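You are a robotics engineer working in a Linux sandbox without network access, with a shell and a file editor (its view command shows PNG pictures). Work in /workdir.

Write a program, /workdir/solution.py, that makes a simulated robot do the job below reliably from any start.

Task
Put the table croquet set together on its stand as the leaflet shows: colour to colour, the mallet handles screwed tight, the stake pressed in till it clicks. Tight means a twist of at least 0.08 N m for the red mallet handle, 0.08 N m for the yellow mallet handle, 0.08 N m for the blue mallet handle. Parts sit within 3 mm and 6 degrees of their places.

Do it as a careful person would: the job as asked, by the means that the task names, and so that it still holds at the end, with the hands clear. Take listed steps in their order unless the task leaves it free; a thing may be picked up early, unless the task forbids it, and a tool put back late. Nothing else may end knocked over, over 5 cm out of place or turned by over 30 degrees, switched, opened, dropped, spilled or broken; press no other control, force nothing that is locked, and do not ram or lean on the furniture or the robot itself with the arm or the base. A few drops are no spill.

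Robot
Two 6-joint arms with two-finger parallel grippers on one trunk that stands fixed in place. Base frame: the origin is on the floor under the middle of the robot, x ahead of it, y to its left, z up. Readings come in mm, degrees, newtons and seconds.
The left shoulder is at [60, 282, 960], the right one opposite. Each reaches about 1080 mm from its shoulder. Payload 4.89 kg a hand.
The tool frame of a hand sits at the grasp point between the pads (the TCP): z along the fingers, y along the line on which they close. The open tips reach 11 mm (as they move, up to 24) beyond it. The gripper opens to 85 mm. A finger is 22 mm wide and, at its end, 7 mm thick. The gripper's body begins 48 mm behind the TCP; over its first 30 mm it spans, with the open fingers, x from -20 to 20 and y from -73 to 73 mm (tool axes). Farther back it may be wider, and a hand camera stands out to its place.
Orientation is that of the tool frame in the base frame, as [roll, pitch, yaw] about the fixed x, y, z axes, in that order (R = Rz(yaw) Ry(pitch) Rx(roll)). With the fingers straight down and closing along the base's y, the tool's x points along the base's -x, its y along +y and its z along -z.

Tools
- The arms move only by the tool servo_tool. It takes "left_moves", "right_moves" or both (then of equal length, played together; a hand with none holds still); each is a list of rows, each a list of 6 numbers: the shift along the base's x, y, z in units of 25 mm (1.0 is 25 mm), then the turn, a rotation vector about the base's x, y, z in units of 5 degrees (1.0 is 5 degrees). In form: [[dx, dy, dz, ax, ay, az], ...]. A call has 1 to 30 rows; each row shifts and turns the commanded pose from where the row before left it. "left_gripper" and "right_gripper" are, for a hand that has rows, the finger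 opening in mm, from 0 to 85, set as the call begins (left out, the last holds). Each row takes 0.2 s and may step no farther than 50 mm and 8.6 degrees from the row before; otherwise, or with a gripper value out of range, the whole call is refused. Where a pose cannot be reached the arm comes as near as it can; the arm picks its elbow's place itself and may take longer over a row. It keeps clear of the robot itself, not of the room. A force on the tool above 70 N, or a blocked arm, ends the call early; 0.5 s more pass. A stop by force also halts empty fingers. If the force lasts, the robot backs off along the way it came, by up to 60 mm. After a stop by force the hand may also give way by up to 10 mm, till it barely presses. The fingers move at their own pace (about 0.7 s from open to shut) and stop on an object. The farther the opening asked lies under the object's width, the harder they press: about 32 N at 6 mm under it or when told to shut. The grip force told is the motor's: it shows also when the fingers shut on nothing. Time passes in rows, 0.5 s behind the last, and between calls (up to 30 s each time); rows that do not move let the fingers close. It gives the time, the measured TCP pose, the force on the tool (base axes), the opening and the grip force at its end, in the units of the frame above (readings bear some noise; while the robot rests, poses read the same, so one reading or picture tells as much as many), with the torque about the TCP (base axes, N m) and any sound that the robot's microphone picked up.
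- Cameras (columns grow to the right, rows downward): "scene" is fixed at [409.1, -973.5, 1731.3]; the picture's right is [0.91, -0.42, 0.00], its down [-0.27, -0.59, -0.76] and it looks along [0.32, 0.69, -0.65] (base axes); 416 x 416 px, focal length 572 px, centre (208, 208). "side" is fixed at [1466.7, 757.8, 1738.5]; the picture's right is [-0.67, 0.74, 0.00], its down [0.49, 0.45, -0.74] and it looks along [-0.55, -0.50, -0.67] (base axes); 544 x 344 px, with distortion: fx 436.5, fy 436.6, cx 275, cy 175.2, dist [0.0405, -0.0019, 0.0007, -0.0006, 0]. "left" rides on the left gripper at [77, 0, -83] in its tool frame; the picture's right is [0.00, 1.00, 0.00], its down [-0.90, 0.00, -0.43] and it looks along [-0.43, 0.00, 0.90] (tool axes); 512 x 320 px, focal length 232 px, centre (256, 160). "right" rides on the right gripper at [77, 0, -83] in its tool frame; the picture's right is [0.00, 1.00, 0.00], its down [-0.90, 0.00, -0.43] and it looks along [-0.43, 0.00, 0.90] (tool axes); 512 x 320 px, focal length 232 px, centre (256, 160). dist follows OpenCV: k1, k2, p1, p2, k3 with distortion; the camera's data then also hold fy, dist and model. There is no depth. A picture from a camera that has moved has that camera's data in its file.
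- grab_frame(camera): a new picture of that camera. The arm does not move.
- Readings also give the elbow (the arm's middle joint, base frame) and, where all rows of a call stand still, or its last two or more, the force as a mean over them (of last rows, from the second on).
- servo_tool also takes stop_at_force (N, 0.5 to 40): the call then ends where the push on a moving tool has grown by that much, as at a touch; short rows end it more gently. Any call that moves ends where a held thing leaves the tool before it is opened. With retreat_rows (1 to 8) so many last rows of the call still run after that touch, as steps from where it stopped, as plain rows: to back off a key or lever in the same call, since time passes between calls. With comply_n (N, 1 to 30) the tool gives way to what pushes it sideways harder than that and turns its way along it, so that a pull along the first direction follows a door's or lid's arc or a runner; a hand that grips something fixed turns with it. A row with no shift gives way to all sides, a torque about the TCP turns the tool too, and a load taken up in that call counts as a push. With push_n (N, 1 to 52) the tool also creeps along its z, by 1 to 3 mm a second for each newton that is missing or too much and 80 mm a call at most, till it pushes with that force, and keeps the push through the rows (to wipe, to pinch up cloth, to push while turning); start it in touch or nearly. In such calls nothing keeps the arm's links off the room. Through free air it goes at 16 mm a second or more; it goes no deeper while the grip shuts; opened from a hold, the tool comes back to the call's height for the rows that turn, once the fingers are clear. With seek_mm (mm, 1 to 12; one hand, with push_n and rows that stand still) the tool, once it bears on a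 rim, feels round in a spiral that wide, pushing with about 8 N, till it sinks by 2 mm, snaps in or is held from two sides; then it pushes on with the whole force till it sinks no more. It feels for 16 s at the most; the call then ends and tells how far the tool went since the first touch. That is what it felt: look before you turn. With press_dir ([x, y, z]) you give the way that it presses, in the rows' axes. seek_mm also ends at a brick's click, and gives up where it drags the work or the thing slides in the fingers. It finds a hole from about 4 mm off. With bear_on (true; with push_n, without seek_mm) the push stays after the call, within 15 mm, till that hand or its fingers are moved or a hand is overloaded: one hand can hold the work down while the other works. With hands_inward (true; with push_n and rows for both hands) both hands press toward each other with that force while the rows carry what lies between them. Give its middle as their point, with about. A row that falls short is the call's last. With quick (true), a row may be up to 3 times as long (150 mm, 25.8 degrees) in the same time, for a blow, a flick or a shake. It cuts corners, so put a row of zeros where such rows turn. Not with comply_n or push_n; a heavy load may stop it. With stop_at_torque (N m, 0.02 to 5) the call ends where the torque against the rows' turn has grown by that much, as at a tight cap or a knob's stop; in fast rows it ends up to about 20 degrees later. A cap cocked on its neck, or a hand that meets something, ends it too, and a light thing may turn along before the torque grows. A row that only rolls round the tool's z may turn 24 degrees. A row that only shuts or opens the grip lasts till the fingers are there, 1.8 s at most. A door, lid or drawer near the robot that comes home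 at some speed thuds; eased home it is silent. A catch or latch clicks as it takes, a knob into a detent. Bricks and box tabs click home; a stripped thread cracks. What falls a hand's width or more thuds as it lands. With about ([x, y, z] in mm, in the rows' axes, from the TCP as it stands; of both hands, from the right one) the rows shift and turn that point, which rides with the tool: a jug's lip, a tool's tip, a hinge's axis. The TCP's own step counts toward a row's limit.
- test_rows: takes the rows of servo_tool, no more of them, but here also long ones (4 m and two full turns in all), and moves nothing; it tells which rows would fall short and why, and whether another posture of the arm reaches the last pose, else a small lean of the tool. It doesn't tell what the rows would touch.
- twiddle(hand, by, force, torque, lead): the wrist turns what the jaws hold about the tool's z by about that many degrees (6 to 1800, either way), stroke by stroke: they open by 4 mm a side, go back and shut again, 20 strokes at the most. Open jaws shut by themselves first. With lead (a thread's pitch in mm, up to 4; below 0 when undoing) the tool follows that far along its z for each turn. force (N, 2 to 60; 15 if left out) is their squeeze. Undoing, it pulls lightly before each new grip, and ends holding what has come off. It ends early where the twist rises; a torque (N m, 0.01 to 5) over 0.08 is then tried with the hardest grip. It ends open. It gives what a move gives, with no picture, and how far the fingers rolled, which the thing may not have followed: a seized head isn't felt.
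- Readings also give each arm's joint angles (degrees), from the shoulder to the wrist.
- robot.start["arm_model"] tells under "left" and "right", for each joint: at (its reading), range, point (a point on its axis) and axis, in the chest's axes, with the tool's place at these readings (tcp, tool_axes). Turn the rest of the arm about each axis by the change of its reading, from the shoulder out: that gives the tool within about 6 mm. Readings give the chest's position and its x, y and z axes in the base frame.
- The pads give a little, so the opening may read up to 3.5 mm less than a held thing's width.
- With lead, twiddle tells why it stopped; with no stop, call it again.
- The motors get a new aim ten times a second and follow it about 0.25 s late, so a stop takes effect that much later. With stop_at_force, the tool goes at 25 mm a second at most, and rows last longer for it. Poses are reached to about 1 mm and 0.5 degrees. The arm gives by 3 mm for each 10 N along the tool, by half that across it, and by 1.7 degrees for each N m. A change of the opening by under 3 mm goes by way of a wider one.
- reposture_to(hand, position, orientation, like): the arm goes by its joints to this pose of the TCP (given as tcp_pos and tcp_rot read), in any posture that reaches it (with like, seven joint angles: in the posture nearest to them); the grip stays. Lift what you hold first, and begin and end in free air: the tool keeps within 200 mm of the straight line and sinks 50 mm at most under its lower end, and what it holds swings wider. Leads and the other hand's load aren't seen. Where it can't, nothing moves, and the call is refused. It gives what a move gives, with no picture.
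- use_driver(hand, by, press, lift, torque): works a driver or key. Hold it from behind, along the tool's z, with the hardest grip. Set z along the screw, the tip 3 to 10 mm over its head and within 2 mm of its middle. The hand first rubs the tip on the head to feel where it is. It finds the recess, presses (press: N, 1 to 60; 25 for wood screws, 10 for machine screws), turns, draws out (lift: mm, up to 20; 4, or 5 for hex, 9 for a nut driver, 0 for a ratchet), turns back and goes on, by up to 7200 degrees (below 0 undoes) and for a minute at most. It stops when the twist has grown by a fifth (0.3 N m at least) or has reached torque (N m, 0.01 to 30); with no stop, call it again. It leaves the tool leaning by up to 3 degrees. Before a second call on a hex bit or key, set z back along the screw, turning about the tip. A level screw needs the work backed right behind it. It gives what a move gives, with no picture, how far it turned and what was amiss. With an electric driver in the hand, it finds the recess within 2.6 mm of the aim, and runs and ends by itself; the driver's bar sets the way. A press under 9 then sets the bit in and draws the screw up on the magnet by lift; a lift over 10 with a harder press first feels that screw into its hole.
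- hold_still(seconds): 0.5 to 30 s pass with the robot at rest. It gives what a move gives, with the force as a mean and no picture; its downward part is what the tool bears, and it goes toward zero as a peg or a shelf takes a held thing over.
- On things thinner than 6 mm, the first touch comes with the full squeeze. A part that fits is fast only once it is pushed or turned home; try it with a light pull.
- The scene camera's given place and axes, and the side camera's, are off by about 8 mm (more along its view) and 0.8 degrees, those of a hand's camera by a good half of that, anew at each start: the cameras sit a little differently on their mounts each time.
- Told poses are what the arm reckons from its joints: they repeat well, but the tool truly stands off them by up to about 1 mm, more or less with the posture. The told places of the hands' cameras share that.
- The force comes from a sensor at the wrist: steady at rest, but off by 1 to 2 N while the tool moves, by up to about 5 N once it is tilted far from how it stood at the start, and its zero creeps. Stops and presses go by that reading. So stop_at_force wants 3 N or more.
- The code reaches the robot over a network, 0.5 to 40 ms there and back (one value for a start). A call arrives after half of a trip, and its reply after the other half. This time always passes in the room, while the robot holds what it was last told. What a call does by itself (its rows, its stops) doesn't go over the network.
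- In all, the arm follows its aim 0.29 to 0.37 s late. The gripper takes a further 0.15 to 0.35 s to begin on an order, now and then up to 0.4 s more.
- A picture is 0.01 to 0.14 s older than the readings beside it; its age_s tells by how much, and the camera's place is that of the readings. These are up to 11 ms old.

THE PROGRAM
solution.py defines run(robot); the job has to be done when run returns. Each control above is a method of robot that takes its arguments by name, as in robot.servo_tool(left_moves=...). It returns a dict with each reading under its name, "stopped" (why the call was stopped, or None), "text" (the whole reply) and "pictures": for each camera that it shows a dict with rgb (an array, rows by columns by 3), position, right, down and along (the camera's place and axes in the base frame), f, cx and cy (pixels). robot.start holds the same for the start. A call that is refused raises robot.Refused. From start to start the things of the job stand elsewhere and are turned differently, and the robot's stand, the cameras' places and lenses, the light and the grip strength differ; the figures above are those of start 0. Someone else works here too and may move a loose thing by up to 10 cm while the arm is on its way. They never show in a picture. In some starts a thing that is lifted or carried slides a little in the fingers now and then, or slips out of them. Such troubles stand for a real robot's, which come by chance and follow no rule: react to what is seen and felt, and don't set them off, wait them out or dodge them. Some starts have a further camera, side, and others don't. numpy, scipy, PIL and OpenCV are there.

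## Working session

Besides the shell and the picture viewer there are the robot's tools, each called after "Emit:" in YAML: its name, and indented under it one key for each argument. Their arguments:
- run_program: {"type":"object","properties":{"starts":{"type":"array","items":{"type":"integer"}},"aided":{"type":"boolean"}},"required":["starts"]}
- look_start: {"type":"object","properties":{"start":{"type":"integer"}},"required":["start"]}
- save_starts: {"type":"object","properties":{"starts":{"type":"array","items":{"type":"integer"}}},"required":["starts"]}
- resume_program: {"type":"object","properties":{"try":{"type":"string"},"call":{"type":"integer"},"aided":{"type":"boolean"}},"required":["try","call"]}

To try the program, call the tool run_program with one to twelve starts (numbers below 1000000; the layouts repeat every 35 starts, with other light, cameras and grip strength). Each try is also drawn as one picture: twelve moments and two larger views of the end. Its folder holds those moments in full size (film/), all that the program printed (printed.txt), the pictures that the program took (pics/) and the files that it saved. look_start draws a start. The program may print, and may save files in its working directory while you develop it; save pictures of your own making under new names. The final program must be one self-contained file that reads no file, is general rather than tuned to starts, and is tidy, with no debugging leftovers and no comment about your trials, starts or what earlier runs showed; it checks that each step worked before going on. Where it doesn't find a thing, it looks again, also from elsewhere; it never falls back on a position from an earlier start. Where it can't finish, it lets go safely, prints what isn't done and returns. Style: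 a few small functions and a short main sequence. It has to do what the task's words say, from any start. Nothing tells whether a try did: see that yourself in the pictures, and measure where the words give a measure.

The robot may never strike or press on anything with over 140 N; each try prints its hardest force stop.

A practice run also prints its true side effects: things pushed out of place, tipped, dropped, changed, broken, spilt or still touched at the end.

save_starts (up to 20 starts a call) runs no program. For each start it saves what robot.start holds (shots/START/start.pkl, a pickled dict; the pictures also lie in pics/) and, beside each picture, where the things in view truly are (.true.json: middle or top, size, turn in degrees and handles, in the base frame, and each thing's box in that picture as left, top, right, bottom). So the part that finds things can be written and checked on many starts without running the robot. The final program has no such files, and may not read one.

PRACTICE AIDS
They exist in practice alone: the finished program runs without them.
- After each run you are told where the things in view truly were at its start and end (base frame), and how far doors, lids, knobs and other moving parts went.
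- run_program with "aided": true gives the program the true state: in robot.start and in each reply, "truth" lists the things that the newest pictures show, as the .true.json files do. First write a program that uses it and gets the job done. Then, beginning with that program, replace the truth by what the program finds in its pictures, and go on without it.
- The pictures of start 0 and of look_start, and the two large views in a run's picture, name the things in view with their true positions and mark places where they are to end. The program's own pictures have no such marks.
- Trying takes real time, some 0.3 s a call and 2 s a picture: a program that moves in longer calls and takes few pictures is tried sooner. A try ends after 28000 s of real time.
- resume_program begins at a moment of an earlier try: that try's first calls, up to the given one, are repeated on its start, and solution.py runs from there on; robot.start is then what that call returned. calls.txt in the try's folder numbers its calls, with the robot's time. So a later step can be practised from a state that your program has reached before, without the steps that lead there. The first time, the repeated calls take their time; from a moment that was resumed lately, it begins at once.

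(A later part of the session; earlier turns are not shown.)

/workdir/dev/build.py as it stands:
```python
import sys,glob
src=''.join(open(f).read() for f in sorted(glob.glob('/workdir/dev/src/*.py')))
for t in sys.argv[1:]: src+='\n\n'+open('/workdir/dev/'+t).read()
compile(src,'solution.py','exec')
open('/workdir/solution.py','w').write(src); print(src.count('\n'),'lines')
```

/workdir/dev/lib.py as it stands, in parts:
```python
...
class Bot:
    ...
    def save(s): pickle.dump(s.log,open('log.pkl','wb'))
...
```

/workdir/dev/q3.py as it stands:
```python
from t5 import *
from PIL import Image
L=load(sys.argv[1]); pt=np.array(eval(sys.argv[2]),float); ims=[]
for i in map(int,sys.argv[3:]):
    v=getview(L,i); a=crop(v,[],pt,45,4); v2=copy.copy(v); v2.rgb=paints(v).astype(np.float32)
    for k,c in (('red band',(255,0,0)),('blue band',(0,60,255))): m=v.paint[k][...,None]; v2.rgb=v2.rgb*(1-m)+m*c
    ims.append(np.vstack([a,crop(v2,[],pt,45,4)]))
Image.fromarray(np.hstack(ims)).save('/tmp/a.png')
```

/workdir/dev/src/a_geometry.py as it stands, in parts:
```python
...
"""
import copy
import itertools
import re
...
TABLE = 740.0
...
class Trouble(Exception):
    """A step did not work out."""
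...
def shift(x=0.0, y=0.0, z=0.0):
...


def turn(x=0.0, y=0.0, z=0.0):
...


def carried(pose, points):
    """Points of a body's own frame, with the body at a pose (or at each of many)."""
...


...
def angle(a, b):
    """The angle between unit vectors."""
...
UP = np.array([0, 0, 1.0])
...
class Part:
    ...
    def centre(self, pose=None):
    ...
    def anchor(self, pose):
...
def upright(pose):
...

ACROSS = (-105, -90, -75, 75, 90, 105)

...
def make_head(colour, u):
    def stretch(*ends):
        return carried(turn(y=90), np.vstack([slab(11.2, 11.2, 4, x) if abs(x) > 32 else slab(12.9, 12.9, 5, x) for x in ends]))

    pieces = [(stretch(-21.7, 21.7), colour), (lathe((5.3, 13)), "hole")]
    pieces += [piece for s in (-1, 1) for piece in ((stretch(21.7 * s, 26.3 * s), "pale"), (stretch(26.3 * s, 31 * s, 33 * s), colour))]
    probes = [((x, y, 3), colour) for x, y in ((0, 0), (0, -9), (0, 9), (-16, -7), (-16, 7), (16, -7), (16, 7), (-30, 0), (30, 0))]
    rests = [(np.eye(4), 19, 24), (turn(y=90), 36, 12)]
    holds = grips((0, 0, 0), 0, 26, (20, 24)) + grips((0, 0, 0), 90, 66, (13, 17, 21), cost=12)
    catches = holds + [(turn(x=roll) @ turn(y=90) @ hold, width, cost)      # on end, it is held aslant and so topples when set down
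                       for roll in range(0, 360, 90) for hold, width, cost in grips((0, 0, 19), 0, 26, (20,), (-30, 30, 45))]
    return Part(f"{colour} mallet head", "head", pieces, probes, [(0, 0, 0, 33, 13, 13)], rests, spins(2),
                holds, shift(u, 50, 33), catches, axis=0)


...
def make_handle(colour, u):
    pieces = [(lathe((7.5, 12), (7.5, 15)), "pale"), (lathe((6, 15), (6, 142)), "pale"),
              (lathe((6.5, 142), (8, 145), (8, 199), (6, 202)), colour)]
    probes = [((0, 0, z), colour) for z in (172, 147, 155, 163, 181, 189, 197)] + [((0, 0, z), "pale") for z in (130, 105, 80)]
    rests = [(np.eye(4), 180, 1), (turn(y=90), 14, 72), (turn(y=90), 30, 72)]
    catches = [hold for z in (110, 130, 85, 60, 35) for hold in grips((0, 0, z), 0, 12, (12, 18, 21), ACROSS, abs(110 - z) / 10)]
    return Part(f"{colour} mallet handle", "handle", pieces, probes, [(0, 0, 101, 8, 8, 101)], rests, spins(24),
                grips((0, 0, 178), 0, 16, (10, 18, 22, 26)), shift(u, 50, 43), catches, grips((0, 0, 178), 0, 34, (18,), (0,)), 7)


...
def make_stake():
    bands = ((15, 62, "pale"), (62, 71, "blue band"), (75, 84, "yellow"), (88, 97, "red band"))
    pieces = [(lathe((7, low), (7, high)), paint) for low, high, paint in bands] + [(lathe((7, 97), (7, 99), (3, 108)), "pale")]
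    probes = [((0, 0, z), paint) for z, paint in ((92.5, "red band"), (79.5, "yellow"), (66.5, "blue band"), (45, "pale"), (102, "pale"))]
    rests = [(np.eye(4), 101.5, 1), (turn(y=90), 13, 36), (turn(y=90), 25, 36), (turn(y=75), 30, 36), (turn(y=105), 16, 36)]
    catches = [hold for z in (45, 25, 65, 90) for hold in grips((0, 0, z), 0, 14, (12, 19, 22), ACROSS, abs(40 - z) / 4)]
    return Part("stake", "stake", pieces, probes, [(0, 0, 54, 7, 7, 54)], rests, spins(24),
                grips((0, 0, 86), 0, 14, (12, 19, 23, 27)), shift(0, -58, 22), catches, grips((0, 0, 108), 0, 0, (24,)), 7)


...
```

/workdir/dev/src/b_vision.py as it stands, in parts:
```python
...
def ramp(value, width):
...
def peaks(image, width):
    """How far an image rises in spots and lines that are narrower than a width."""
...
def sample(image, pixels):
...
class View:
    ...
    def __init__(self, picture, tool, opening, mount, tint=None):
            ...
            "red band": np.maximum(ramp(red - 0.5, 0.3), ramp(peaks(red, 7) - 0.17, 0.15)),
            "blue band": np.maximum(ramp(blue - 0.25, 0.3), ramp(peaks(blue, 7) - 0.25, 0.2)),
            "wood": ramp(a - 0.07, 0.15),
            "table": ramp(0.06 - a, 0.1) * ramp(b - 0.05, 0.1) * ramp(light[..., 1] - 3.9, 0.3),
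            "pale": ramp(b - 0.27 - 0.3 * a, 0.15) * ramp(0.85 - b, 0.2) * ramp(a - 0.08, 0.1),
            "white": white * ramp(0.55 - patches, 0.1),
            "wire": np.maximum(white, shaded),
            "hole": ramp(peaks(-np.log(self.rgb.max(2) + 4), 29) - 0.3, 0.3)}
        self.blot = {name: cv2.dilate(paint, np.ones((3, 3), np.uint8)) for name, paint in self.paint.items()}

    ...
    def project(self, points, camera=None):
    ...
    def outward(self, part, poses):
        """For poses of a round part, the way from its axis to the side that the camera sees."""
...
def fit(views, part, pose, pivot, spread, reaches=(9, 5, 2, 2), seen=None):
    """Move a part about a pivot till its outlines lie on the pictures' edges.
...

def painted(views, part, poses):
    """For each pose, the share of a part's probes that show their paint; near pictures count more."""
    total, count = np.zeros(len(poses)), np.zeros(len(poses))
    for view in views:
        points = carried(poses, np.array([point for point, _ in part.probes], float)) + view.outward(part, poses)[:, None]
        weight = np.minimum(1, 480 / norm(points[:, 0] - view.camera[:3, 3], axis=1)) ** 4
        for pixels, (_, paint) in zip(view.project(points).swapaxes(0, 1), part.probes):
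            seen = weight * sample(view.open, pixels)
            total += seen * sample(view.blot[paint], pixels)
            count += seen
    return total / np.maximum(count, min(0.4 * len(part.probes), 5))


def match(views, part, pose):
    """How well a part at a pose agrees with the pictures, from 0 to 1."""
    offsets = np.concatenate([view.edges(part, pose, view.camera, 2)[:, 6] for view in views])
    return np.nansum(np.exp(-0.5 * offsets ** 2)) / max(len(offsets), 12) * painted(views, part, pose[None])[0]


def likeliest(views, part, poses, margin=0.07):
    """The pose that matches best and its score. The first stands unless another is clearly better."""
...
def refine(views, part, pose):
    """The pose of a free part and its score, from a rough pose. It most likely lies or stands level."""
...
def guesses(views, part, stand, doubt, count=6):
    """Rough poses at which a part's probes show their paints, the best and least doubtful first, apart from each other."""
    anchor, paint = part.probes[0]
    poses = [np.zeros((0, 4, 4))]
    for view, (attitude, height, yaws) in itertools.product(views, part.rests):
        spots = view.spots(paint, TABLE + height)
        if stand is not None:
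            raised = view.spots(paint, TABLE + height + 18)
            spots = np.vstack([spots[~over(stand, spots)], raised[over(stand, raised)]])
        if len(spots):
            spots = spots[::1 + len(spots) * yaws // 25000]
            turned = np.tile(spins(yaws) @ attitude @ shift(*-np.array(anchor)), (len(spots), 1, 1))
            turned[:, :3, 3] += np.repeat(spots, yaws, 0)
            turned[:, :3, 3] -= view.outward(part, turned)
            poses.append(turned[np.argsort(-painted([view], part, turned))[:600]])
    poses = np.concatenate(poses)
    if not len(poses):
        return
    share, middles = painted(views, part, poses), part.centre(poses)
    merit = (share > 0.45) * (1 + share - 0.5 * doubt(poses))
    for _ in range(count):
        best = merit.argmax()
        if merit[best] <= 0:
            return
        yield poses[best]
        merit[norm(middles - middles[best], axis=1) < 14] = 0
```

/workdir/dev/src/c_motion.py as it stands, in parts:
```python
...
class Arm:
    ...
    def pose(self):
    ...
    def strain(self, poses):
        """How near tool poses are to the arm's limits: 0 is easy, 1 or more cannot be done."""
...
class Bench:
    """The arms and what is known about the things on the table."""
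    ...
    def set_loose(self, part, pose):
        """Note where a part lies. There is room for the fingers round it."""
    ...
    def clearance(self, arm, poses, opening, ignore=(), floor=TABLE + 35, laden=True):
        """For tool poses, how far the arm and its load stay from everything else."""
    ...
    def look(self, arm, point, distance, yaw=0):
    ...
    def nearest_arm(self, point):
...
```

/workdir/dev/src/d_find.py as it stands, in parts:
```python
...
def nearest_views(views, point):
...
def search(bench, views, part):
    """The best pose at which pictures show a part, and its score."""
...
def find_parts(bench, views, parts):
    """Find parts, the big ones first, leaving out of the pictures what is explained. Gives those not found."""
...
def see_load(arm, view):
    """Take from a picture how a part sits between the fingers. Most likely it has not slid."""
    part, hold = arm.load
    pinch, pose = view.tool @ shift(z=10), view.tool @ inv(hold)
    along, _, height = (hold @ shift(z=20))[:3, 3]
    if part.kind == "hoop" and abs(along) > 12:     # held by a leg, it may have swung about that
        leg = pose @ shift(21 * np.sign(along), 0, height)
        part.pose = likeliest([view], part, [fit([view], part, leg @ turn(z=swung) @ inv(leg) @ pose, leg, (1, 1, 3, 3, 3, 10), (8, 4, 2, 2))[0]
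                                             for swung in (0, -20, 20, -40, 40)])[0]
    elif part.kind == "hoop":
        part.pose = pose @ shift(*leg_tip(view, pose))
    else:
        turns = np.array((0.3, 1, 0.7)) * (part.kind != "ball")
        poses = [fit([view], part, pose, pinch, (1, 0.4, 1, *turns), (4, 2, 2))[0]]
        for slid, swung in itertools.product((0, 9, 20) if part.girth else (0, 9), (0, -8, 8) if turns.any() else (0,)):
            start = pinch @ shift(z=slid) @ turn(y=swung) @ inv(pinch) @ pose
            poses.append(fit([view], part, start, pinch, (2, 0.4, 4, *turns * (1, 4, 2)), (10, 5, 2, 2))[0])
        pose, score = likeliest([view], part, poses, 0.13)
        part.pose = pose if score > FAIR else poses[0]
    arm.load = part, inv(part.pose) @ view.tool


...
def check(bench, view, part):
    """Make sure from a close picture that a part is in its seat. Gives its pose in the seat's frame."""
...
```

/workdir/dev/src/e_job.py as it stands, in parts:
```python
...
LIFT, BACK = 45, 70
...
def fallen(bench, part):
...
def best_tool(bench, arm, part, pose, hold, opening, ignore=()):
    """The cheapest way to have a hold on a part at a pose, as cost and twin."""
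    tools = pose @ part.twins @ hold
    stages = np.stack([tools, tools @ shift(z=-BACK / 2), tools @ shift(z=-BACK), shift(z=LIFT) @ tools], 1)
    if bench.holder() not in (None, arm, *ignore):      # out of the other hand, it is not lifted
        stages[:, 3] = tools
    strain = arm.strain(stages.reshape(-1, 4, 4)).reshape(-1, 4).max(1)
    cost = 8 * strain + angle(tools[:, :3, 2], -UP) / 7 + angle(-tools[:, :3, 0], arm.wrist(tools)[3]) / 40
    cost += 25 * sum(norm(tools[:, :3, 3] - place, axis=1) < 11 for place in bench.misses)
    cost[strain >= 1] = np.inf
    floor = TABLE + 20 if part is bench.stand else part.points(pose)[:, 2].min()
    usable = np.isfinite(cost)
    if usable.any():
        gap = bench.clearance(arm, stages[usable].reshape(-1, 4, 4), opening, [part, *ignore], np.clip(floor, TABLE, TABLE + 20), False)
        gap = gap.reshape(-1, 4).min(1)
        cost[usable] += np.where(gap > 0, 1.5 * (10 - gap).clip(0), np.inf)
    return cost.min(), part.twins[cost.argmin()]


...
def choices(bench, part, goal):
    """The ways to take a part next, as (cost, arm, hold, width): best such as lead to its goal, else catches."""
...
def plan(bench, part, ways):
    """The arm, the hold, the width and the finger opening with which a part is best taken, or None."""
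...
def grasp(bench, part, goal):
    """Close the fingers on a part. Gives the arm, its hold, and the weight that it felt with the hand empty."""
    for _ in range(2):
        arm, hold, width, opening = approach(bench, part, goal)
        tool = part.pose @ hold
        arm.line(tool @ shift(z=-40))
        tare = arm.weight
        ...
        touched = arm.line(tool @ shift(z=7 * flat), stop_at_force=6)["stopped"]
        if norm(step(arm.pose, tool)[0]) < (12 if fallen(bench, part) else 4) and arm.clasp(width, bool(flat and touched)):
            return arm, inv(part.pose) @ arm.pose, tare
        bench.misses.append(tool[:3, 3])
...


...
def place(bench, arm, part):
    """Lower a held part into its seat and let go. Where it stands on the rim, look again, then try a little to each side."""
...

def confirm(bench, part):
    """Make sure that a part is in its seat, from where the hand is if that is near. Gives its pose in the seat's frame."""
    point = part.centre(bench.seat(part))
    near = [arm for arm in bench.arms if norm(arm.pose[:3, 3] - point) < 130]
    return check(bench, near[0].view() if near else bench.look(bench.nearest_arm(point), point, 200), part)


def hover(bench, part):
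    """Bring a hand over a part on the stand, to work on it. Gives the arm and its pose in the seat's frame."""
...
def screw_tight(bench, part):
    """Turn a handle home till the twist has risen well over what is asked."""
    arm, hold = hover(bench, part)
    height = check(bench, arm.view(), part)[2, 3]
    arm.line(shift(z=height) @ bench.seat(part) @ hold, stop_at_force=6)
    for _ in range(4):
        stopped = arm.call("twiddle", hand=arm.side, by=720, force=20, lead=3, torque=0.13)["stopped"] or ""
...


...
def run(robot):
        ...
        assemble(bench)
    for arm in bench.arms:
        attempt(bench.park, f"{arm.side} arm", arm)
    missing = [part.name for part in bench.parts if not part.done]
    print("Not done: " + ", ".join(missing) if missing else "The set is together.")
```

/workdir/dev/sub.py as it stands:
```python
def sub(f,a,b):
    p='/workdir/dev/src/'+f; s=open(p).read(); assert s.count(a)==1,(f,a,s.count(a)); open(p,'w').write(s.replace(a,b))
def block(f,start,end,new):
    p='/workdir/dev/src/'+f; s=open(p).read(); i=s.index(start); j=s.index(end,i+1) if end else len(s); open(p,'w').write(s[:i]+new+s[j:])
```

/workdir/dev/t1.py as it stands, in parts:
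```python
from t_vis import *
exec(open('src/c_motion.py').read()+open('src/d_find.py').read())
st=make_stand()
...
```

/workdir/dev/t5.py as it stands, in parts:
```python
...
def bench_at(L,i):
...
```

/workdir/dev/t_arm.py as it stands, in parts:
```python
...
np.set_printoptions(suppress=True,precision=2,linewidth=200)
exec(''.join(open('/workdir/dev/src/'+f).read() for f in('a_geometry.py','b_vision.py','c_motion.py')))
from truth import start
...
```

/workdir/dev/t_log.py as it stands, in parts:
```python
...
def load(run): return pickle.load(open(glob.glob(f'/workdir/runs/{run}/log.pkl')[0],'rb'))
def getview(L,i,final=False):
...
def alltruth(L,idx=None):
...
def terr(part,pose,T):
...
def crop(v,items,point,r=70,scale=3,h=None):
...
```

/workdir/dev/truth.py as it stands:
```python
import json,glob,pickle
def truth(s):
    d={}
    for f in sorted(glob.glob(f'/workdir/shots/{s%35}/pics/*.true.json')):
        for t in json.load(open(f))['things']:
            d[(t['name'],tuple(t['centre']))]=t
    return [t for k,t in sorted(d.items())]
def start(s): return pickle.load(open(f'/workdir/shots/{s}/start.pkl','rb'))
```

```bash
cd /workdir/dev; sed -i "s/^cases=.*/cases=[('034_start241',98,'stake'),('034_start241',104,'stake'),('034_start241',110,'stake'),('034_start241',116,'stake'),('033_start237',281,'stake'),('033_start238',288,'stake'),('033_start238',294,'stake'),('033_start238',307,'stake')]/" t12.py; python3 t12.py | cut -c1-100 | head -34; python3 q3.py 034_start241 668,-5,767 98 101 104 107
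```

```text
034_start241 98 striped stake [668.0, -5.0, 767.0] 90
    [758. 115. 764.]   2 0.22 [0.04, 0.0]
    [761.  37. 765.]   2 0.25 [0.15, 0.0]
    [739.  41. 764.]   1 0.27 [0.27]
    [766. 112. 778.]   2 0.27 [0.08, 0.01]
    [751. 117. 778.]   6 0.2 [0.1, 0.06, 0.04, 0.06, 0.0, 0.0]
    [752.  38. 778.]   1 0.13 [0.13]
   -> [733.  43. 763.] 0.27
034_start241 104 striped stake [668.0, -5.0, 767.0] 90
    [766. 113. 765.]   2 0.02 [0.0, 0.02]
    [753. 115. 772.]   1 0.14 [0.14]
    [771. 112. 778.]   6 0.05 [0.0, 0.0, 0.0, 0.05, 0.0, 0.0]
    [727.  45. 765.]   2 0.12 [0.26, 0.11]
    [761.  39. 765.]   6 0.18 [0.0, 0.0, 0.0, 0.01, 0.0, 0.0]
    [747.  40. 778.]   1 0.13 [0.13]
   -> [752.  40. 765.] 0.18
034_start241 110 striped stake [668.0, -5.0, 767.0] 90
    [739.  26. 821.]   1 0.0 [0.0]
    [774. 112. 764.]   2 0.1 [0.03, 0.0]
    [757. 115. 764.]   1 0.13 [0.13]
    [735.  42. 764.]   1 0.11 [0.11]
    [750. 114. 777.]   6 0.04 [0.04, 0.0, 0.0, 0.1, 0.0, 0.0]
    [765. 113. 777.]   1 0.0 [0.0]
   -> [758. 114. 764.] 0.13
034_start241 116 striped stake [668.0, -5.0, 767.0] 90
    [758. 114. 764.]   3 0.15 [0.17, 0.1, 0.01]
    [755.  40. 764.]   2 0.54 [0.35, 0.0]
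    [741.  41. 764.]   2 0.38 [0.18, 0.0]
    [767. 112. 778.]   1 0.13 [0.13]
    [747.  37. 778.]   2 0.12 [0.13, 0.0]
    [728.  43. 778.]   2 0.4 [0.22, 0.0]
   -> [750.  42. 764.] 0.54
033_start237 281 striped stake [871.0, -169.0, 762.0] 109
    [ 877. -169.  760.] * 4 0.5 [0.41, 0.4, 0.69, 0.57]
```

View /tmp/a.png

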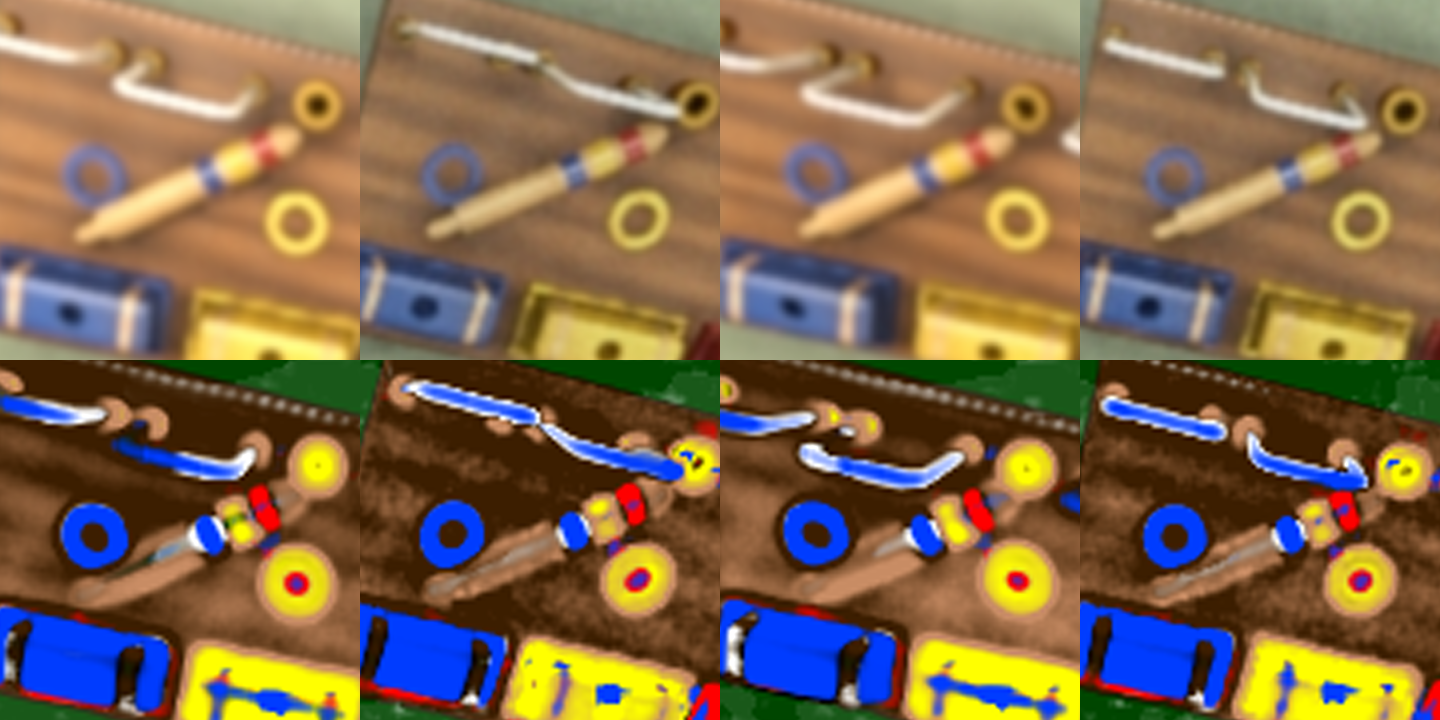

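```bash
cd /workdir/dev; python3 - <<'EOF'
from sub import *
block('b_vision.py','def painted','def match','''def painted(views, part, poses, wary=0.0):
    """For each pose, the share of a part's probes that show their paint; near pictures count more.

    wary is how much it counts against a pose that probes are out of sight in all pictures."""
    total, count, shown = np.zeros(len(poses)), np.zeros(len(poses)), np.zeros((len(part.probes), len(poses)))
    for view in views:
        points = carried(poses, np.array([point for point, _ in part.probes], float)) + view.outward(part, poses)[:, None]
        weight = np.minimum(1, 480 / norm(points[:, 0] - view.camera[:3, 3], axis=1)) ** 4
        pixels = view.project(points).swapaxes(0, 1)
        seen = sample(view.open, pixels)
        total += weight * sum(seen[i] * sample(view.blot[paint], pixels[i]) for i, (_, paint) in enumerate(part.probes))
        count += weight * seen.sum(0)
        shown = np.maximum(shown, seen)
    return total / np.maximum(count, min(0.4 * len(part.probes), 5)) * (1 - wary * (1 - shown.mean(0)))


''')
sub('b_vision.py','-painted([view], part, turned))','-painted([view], part, turned, 0.6))')
sub('b_vision.py','''painted(views, part, poses), part.centre(poses)
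    merit = (share > 0.45)''','''painted(views, part, poses, 0.6), part.centre(poses)
    merit = (share > 0.35)''')
sub('a_geometry.py','ACROSS = (-105, -90, -75, 75, 90, 105)','ACROSS = (-120, -105, -90, -75, -60, 60, 75, 90, 105, 120)')
sub('e_job.py','''    cost += 25 * sum(norm(tools[:, :3, 3] - place, axis=1) < 11 for place in bench.misses)
''','''    cost += 25 * sum((1 - norm(tools[:, :3, 3] - place, axis=1) / 40).clip(0) for place in bench.misses)
''')
sub('e_job.py','(12 if fallen(bench, part) else 4)','(7.5 if flat and not touched else 5)')
sub('e_job.py','''    near = [arm for arm in bench.arms if norm(arm.pose[:3, 3] - point) < 130]
    return check(bench, near[0].view() if near else bench.look(bench.nearest_arm(point), point, 200), part)
''','''    for arm in bench.arms:
        if norm(arm.pose[:3, 3] - point) < 130:
            with contextlib.suppress(Trouble):
                return check(bench, arm.view(), part)
    return check(bench, bench.look(bench.nearest_arm(point), point, 200), part)
''')
sub('e_job.py','''    """Make sure that a part is in its seat, from where the hand is if that is near. Gives its pose in the seat's frame."""''','''    """Make sure that a part is in its seat, from where a hand is or else from a new place. Gives its pose in the seat's frame."""''')
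sub('a_geometry.py','import copy\n','import contextlib\nimport copy\n')
sub('e_job.py','''        arm, hold = hover(bench, part)
        check(bench, arm.view(), part)
        seat = bench.seat(part)
''','''        confirm(bench, part)
        arm, hold = hover(bench, part)
        seat = bench.seat(part)
''')
sub('d_find.py','''        part.pose = likeliest([view], part, [fit([view], part, leg @ turn(z=swung) @ inv(leg) @ pose, leg, (1, 1, 3, 3, 3, 10), (8, 4, 2, 2))[0]
                                             for swung in (0, -20, 20, -40, 40)])[0]
''','''        starts = [leg @ turn(z=swung) @ inv(leg) @ pose for swung in (0, -20, 20, -40, 40)]
        part.pose, score = likeliest([view], part, [fit([view], part, start, leg, (1, 1, 3, 3, 3, 10), (8, 4, 2, 2))[0] for start in starts])
        if score < 0.06:
            raise Trouble("it does not show between the fingers")
''')
EOF
python3 t12.py | grep -- '->\|start'; grep -h 'see_load' /workdir/runs/03[34]*/dev.log | grep -v 'see_load \[\]' | grep 'hold \[ *-\?[12][0-9]\.[0-9]* *-\?[12][0-9]' | cut -c1-30 | tr '\n' ' '; cat > t14.py <<'EOF'
from t5 import *
import time
L=load('034_start242'); b=bench_at(L,140); p=b.parts[-1]
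for q in b.parts: q.mounted=q.pose is not None and norm(q.centre()-q.centre(b.seat(q)))<12
b.set_loose(p,p.pose); t=time.time(); r=plan(b,p,choices(b,p,b.seat(p))); print(r and (r[0].side,(p.pose@r[1])[:3,2:]),time.time()-t)
EOF
python3 t14.py
```

```text
034_start241 98 striped stake [668.0, -5.0, 767.0] 90
   -> [669.  -5. 767.] 0.52
034_start241 104 striped stake [668.0, -5.0, 767.0] 90
   -> [669.  -5. 766.] 0.55
034_start241 110 striped stake [668.0, -5.0, 767.0] 90
   -> [669.  -5. 766.] 0.52
034_start241 116 striped stake [668.0, -5.0, 767.0] 90
   -> [669.  -5. 764.] 0.52
033_start237 281 striped stake [871.0, -169.0, 762.0] 109
   -> [ 870. -170.  760.] 0.51
033_start238 288 striped stake [774.0, -159.0, 754.0] 80
   -> [ 774. -158.  754.] 0.52
033_start238 294 striped stake [774.0, -159.0, 754.0] 80
   -> [ 774. -157.  752.] 0.48
033_start238 307 striped stake [774.0, -159.0, 754.0] 80
   -> [ 774. -157.  753.] 0.47
see_load [0.63] at [744.  31.  see_load [0.83] at [708.  60.  see_load [0.83] at [758.   5.  see_load [0.11] at [738. -13.  see_load [0.44] at [713.  33.  see_load [0.69] at [762.  51.  see_load [0.69] at [729.  47.  see_load [0.31] at [ 745.    7 see_load [0.08] at [688. 145.  see_load [0.22] at [786. 125.  see_load [0.37] at [765.   8.  see_load [0.25] at [686. -30.  None 0.9368481636047363
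```

```bash
cd /workdir/dev; grep -H 'see_load \[0\.[0-3]' /workdir/runs/03[34]*/dev.log | grep dyaw | cut -c15-170; cat >> t14.py <<'EOF'
print(b.walls,b.stand.pose[:3,3],p.pose[:3,2],p.pose[:3,3])
for arm in b.arms:
    rows=[]
    for hold,w,c in p.catches:
        tools=p.pose@p.twins@hold
        st=np.stack([tools, tools @ shift(z=-BACK / 2), tools @ shift(z=-BACK), shift(z=LIFT) @ tools], 1)
        s=arm.strain(st.reshape(-1,4,4)).reshape(-1,4).max(1); g=b.clearance(arm,st.reshape(-1,4,4),22,[p],TABLE,False).reshape(-1,4).min(1)
        rows+=[(a,bb,*hold[:3,3],*t[:3,2]) for a,bb,t in zip(s,g,tools)]
    rows=np.array(rows); print(arm.side,'best clearance with strain<1',rows[rows[:,0]<1][np.argsort(-rows[rows[:,0]<1][:,1])[:3]].round(2).tolist()); print('least strain with clearance',rows[rows[:,1]>0][np.argsort(rows[rows[:,1]>0][:,0])[:3]].round(2).tolist())
EOF
python3 t14.py
```

```text
033_start237/dev.log:see_load [0.35] at [802. -33. 811.] err [-0.8  7.9 -0.9] tilt 1.3/90 dyaw 1.5 hold [-1.8 -0.8 29.9] 
033_start237/dev.log:see_load [0.34] at [804. 151. 817.] err [-0.1  3.  -2.6] tilt 0.4/90 dyaw 0.3 hold [-15.2  -0.6  22.2] 
033_start237/dev.log:see_load [0.3] at [802. 147. 818.] err [-0.5  3.6 -3. ] tilt 0.4/90 dyaw 0.6 hold [-15.8  -0.5  22.3] 
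033_start237/dev.log:see_load [0.33] at [791. -22. 899.] err [ 0.7 -1.3  0.4] tilt 59.0/121 dyaw 0.0 hold [ -0.  -17.1  -1.2] 
033_start239/dev.log:see_load [0.11] at [738. -13. 903.] err [ 1.3  0.3 -0.7] tilt 37.3/36 dyaw -0.4 hold [24.2 10.2 24.2] 
034_start237/dev.log:see_load [0.31] at [ 745.    7. 1014.] err [-0.8 -0.3  1.4] tilt 51.0/51 dyaw 0.9 hold [21.5 20.1 20.2] 
034_start241/dev.log:see_load [0.08] at [688. 145. 944.] err [ 3.4  3.7 -1.7] tilt 46.1/46 dyaw 23.6 hold [21.2 17.  16.3] 
034_start241/dev.log:see_load [0.22] at [786. 125. 947.] err [0.6 0.  1.5] tilt 71.9/71 dyaw 23.6 hold [18.5 14.8 17.1] 
034_start241/dev.log:see_load [0.37] at [765.   8. 982.] err [-0.2 -0.3  0.6] tilt 41.1/41 dyaw 1.1 hold [-20.2  17.3  21.5] 
034_start242/dev.log:see_load [0.25] at [686. -30. 863.] err [ 0.8 -0.4 -2.6] tilt 84.3/84 dyaw -0.9 hold [-28.5  21.2  21.1] 
034_start242/dev.log:see_load [0.02] at [673.  24. 962.] err [-210.5   60.9  167.6] tilt 70.4/3 dyaw -76.4 hold [21.  35.3  7.2] 
034_start242/dev.log:see_load [0.0] at [739.  91. 928.] err [-160.2   36.1  134.4] tilt 47.8/1 dyaw 81.9 hold [23.  34.6  5.4] 
034_start242/dev.log:see_load [0.01] at [793.  78. 894.] err [-106.2   23.2   99.5] tilt 52.3/1 dyaw 78.3 hold [18.2 35.4 38.3] 
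034_start242/dev.log:see_load [0.01] at [797. 144. 899.] err [-102.4   89.1  104.5] tilt 63.1/1 dyaw -81.7 hold [17.5 35.3 37.6] 
034_start242/dev.log:see_load [0.01] at [754.  55. 943.] err [-144.5    0.4  148.9] tilt 73.8/1 dyaw -69.8 hold [21.1 34.3 37.7] 
034_start242/dev.log:see_load [0.04] at [726.  54. 980.] err [-173.2   -1.2  186.5] tilt 68.2/1 dyaw -74.4 hold [21.2 34.8 37.3] 
None 0.8464832305908203
[989.4 625. ] [833.1  18.9 740. ] [0.3 0.9 0. ] [931.4 -57.5 744.9]
left best clearance with strain<1 [[0.89, -3.62, -22.0, 0.0, 45.0, 0.29, -0.08, -0.95], [0.89, -3.62, 22.0, 0.0, 45.0, 0.29, -0.08, -0.95], [0.81, -11.02, -21.25, 0.0, 30.69, 0.2, -0.32, -0.93]]
least strain with clearance [[2.36, 4.16, 21.25, 0.0, 95.69, -0.04, -0.24, -0.97], [2.36, 4.16, -21.25, 0.0, 95.69, -0.04, -0.24, -0.97], [2.42, 1.71, 21.25, 0.0, 30.69, -0.04, -0.24, -0.97]]
right best clearance with strain<1 [[0.78, -3.03, -19.05, 0.0, 79.0, 0.21, 0.48, -0.85], [0.78, -3.03, 19.05, 0.0, 79.0, 0.21, 0.48, -0.85], [1.0, -3.62, -22.0, 0.0, 45.0, 0.29, -0.08, -0.95]]
least strain with clearance [[1.78, 0.89, -21.25, 0.0, 84.31, 0.13, 0.25, -0.96], [1.78, 0.89, 21.25, 0.0, 84.31, 0.13, 0.25, -0.96], [2.53, 1.49, 19.0, 0.0, 65.0, 0.05, 0.01, -1.0]]
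```

```bash
cd /workdir/dev; python3 - <<'EOF'
from sub import *
sub('d_find.py','if score < 0.06:','if score < 0.05:')
sub('a_geometry.py','14, (12, 19, 22), ACROSS','14, (12, 19, 22, 23.3), ACROSS')
sub('a_geometry.py','12, (12, 18, 21), ACROSS','12, (12, 18, 21, 23.3), ACROSS')
EOF
python3 t14.py | head -1; cat > t15.py <<'EOF'
# first surveys: is everything found?
from t5 import *
import multiprocessing as mp, time
def job(d):
    L=pickle.load(open(d,'rb')); V=L['views']
    if not V[0]['truth'] or len(V)<11: return ''
    views=[getview(L,k,True) for k in range(6)]; T=alltruth(L,range(6)); b=Bench(R); t0=time.process_time()
    pose,score=max((search(b,[v],b.stand) for v in views),key=lambda f:f[1]); b.stand.pose=pose; e=norm(terr(b.stand,pose,T)[0])
    b.stand.pose=V[10]['poses']['stand']; find_parts(b,views,b.parts)
    bad=[(p.name,None if p.pose is None else round(norm(terr(p,p.pose,T)[0]))) for p in b.parts if p.pose is None or norm(terr(p,p.pose,T)[0])>8]
    return f"{d.split('/')[3][-9:]} {score:.2f} {e:.0f} {time.process_time()-t0:.0f}s {bad or ''}; "
if __name__=='__main__': print(''.join(mp.Pool(2).map(job,sorted(glob.glob('/workdir/runs/03[034]*/log.pkl')+glob.glob('/workdir/runs/02[27]*/log.pkl')))))
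EOF
python3 t15.py
```

```text
None 1.1617796421051025
_start105 0.80 1 18s ; _start108 0.88 2 16s ; _start119 0.82 1 14s ; _start128 0.80 2 15s ; _start114 0.86 0 16s ; _start116 0.84 1 16s [('red mallet handle', 10)]; 7_start41 0.88 1 15s ; 27_start6 0.82 1 16s ; _start214 0.75 2 15s ; _start220 0.67 1 16s ; _start222 0.85 1 17s ; _start225 0.78 1 15s ; _start226 0.83 0 16s ; _start228 0.82 0 17s [('blue mallet head', None)]; _start229 0.83 0 19s ; _start230 0.89 0 16s ; _start231 0.79 1 17s ; _start232 0.82 0 15s ; _start234 0.84 1 19s ; _start235 0.87 1 13s ; _start236 0.84 1 16s ; _start237 0.78 0 15s ; _start238 0.86 1 17s ; _start239 0.83 1 12s ; _start236 0.85 1 11s ; _start237 0.81 0 13s ; _start241 0.80 1 14s [('red mallet head', None)]; _start242 0.79 1 19s ; 
```

```bash
cd /workdir/dev; python3 t14.py | sed -n 3p; cat > t16.py <<'EOF'
from t5 import *
from PIL import Image
ims=[]
for run,name in (('030_start228','blue mallet head'),('034_start241','red mallet head')):
    L=load(run); V=L['views']; views=[getview(L,k,True) for k in range(6)]; T=alltruth(L,range(6)); b=Bench(R); b.stand.pose=V[10]['poses']['stand']
    p=[q for q in b.parts if q.name==name][0]; t=[t for t in T if t['name']==name][0]; print(t)
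    for g in guesses(views,p,b.stand.pose,lambda poses:0.2*~upright(poses)):
        near=nearest_views(views,p.anchor(g)); a=refine(near,p,g)
        if norm((p.centre(g)-t['centre'])[:2])<25:
            print('   ',p.centre(g).round(),round(angle(g[:3,2],UP)),len(near),round(a[1],2),p.centre(a[0]).round(),round(angle(a[0][:3,2],UP)),[round(float(match([v],p,a[0])),2) for v in near],painted(near,p,a[0][None]))
            best=a[0]
    ims+=[crop(v,[],t['centre'],40,4) for v in nearest_views(views,np.array(t['centre']))[:2]]
Image.fromarray(np.hstack(ims)).save('/tmp/a.png')
EOF
python3 t16.py
```

```text
left best clearance with strain<1 [[0.89, -3.62, -22.0, 0.0, 45.0, 0.29, -0.08, -0.95], [0.89, -3.62, 22.0, 0.0, 45.0, 0.29, -0.08, -0.95], [0.88, -3.66, -23.3, 0.0, 45.0, 0.29, -0.08, -0.95]]
{'name': 'blue mallet head', 'centre': [660.0, 480.0, 758.0], 'size': [66.0, 26.0, 26.0], 'yaw': -106.0, 'tilt': 13, 'foot_top_z': [740.0, 776.0]}
    [659. 477. 756.] 0 2 0.37 [660. 479. 757.] 0 [0.32, 0.42] [0.9]
    [656. 483. 776.] 90 2 0.23 [658. 485. 776.] 90 [0.16, 0.31] [0.9]
    [657. 468. 776.] 90 2 0.25 [656. 470. 774.] 90 [0.16, 0.41] [1.]
    [671. 485. 776.] 90 2 0.25 [663. 486. 775.] 90 [0.15, 0.35] [0.9]
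    [666. 494. 756.] 0 2 0.36 [660. 479. 756.] 0 [0.29, 0.42] [0.9]
{'name': 'red mallet head', 'centre': [638.0, 419.0, 761.0], 'size': [66.0, 26.0, 26.0], 'yaw': 89.0, 'tilt': 0, 'foot_top_z': [748.0, 774.0]}
    [641. 417. 756.] 0 2 0.31 [639. 419. 758.] 0 [0.23, 0.42] [0.8]
    [641. 432. 756.] 0 2 0.37 [638. 420. 760.] 0 [0.31, 0.42] [0.8]
    [641. 410. 776.] 90 2 0.26 [640. 407. 773.] 90 [0.27, 0.25] [0.8]
    [643. 424. 776.] 90 2 0.21 [643. 428. 777.] 90 [0.16, 0.27] [0.9]
    [630. 419. 776.] 90 2 0.22 [639. 426. 777.] 90 [0.12, 0.38] [0.9]
    [637. 437. 776.] 90 2 0.13 [641. 434. 775.] 90 [0.06, 0.24] [0.9]
```

View /tmp/a.png

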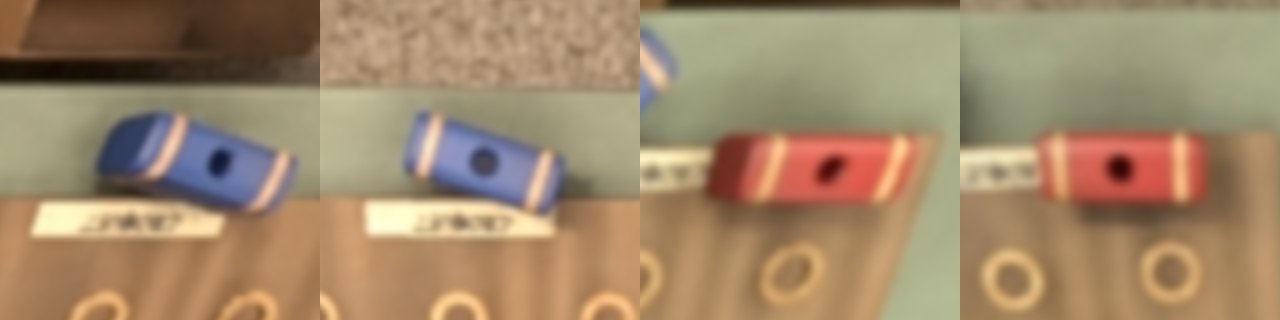

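```bash
cd /workdir/dev; python3 - <<'EOF'
from sub import *
sub('a_geometry.py','(stretch(21.7 * s, 26.3 * s), "pale")','(stretch(21.7 * s, 26.3 * s), "pale band")')
sub('b_vision.py','''        self.blot = {''','''        self.paint["pale band"] = np.maximum(self.paint["pale"], ramp(peaks(light[..., 1], 9) - 0.15, 0.2))
        self.blot = {''')
EOF
python3 t16.py; python3 t9.py; python3 t10.py | grep -v '^load'
```

```text
{'name': 'blue mallet head', 'centre': [660.0, 480.0, 758.0], 'size': [66.0, 26.0, 26.0], 'yaw': -106.0, 'tilt': 13, 'foot_top_z': [740.0, 776.0]}
    [659. 477. 756.] 0 2 0.51 [660. 479. 757.] 0 [0.4, 0.63] [0.9]
    [656. 483. 776.] 90 2 0.37 [658. 483. 777.] 87 [0.28, 0.48] [0.9]
    [657. 468. 776.] 90 2 0.35 [658. 470. 774.] 90 [0.25, 0.48] [1.]
    [671. 485. 776.] 90 2 0.23 [664. 487. 775.] 90 [0.17, 0.3] [0.9]
    [666. 494. 756.] 0 2 0.51 [660. 479. 757.] 0 [0.39, 0.65] [0.9]
{'name': 'red mallet head', 'centre': [638.0, 419.0, 761.0], 'size': [66.0, 26.0, 26.0], 'yaw': 89.0, 'tilt': 0, 'foot_top_z': [748.0, 774.0]}
    [641. 417. 756.] 0 2 0.46 [640. 420. 761.] 0 [0.43, 0.47] [0.8]
    [641. 432. 756.] 0 2 0.44 [640. 420. 761.] 0 [0.42, 0.44] [0.8]
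    [641. 410. 776.] 90 2 0.32 [640. 407. 773.] 90 [0.31, 0.35] [0.9]
    [643. 424. 776.] 90 2 0.25 [642. 429. 776.] 90 [0.19, 0.31] [0.9]
    [630. 419. 776.] 90 2 0.3 [639. 426. 775.] 90 [0.18, 0.47] [0.9]
    [637. 437. 776.] 90 2 0.18 [639. 434. 775.] 90 [0.1, 0.33] [0.9]
near 88 err50 [0.4 0.4 0.4] err90 [1.  0.9 0.9] max [5.  2.1 3.5] score 5/25/50 [0.53, 0.64, 0.69] [0.71, 0.71, 0.69]
far 50 err50 [0.5 0.5 1.4] err90 [1.4 1.2 3.6] max [1.9 1.9 5.8] score 5/25/50 [0.36, 0.7, 0.74] [0.71, 0.73, 0.81]
seat 026_start154 19 8 8.0 [0.53, 0.51, 0.74] True
seat 027_start6 19 8 7.9 [0.49, 0.66, 0.39] True
seat 030_start232 20 8 0.2 [0.54, 0.22, 0.55] True
126 along: new [0.5 1.3 2.1] prior [0.6 1.7 3.6] score [0.33, 0.57, 0.69]
120 [[0.49, -0.21], [0.52, 0.02], [0.62, 0.07], [0.68, 0.11]]
```

```bash
cd /workdir/dev; cp -r src src_bak6; python3 build.py tail_log.py tail_job.py
```

```text
1602 lines
```

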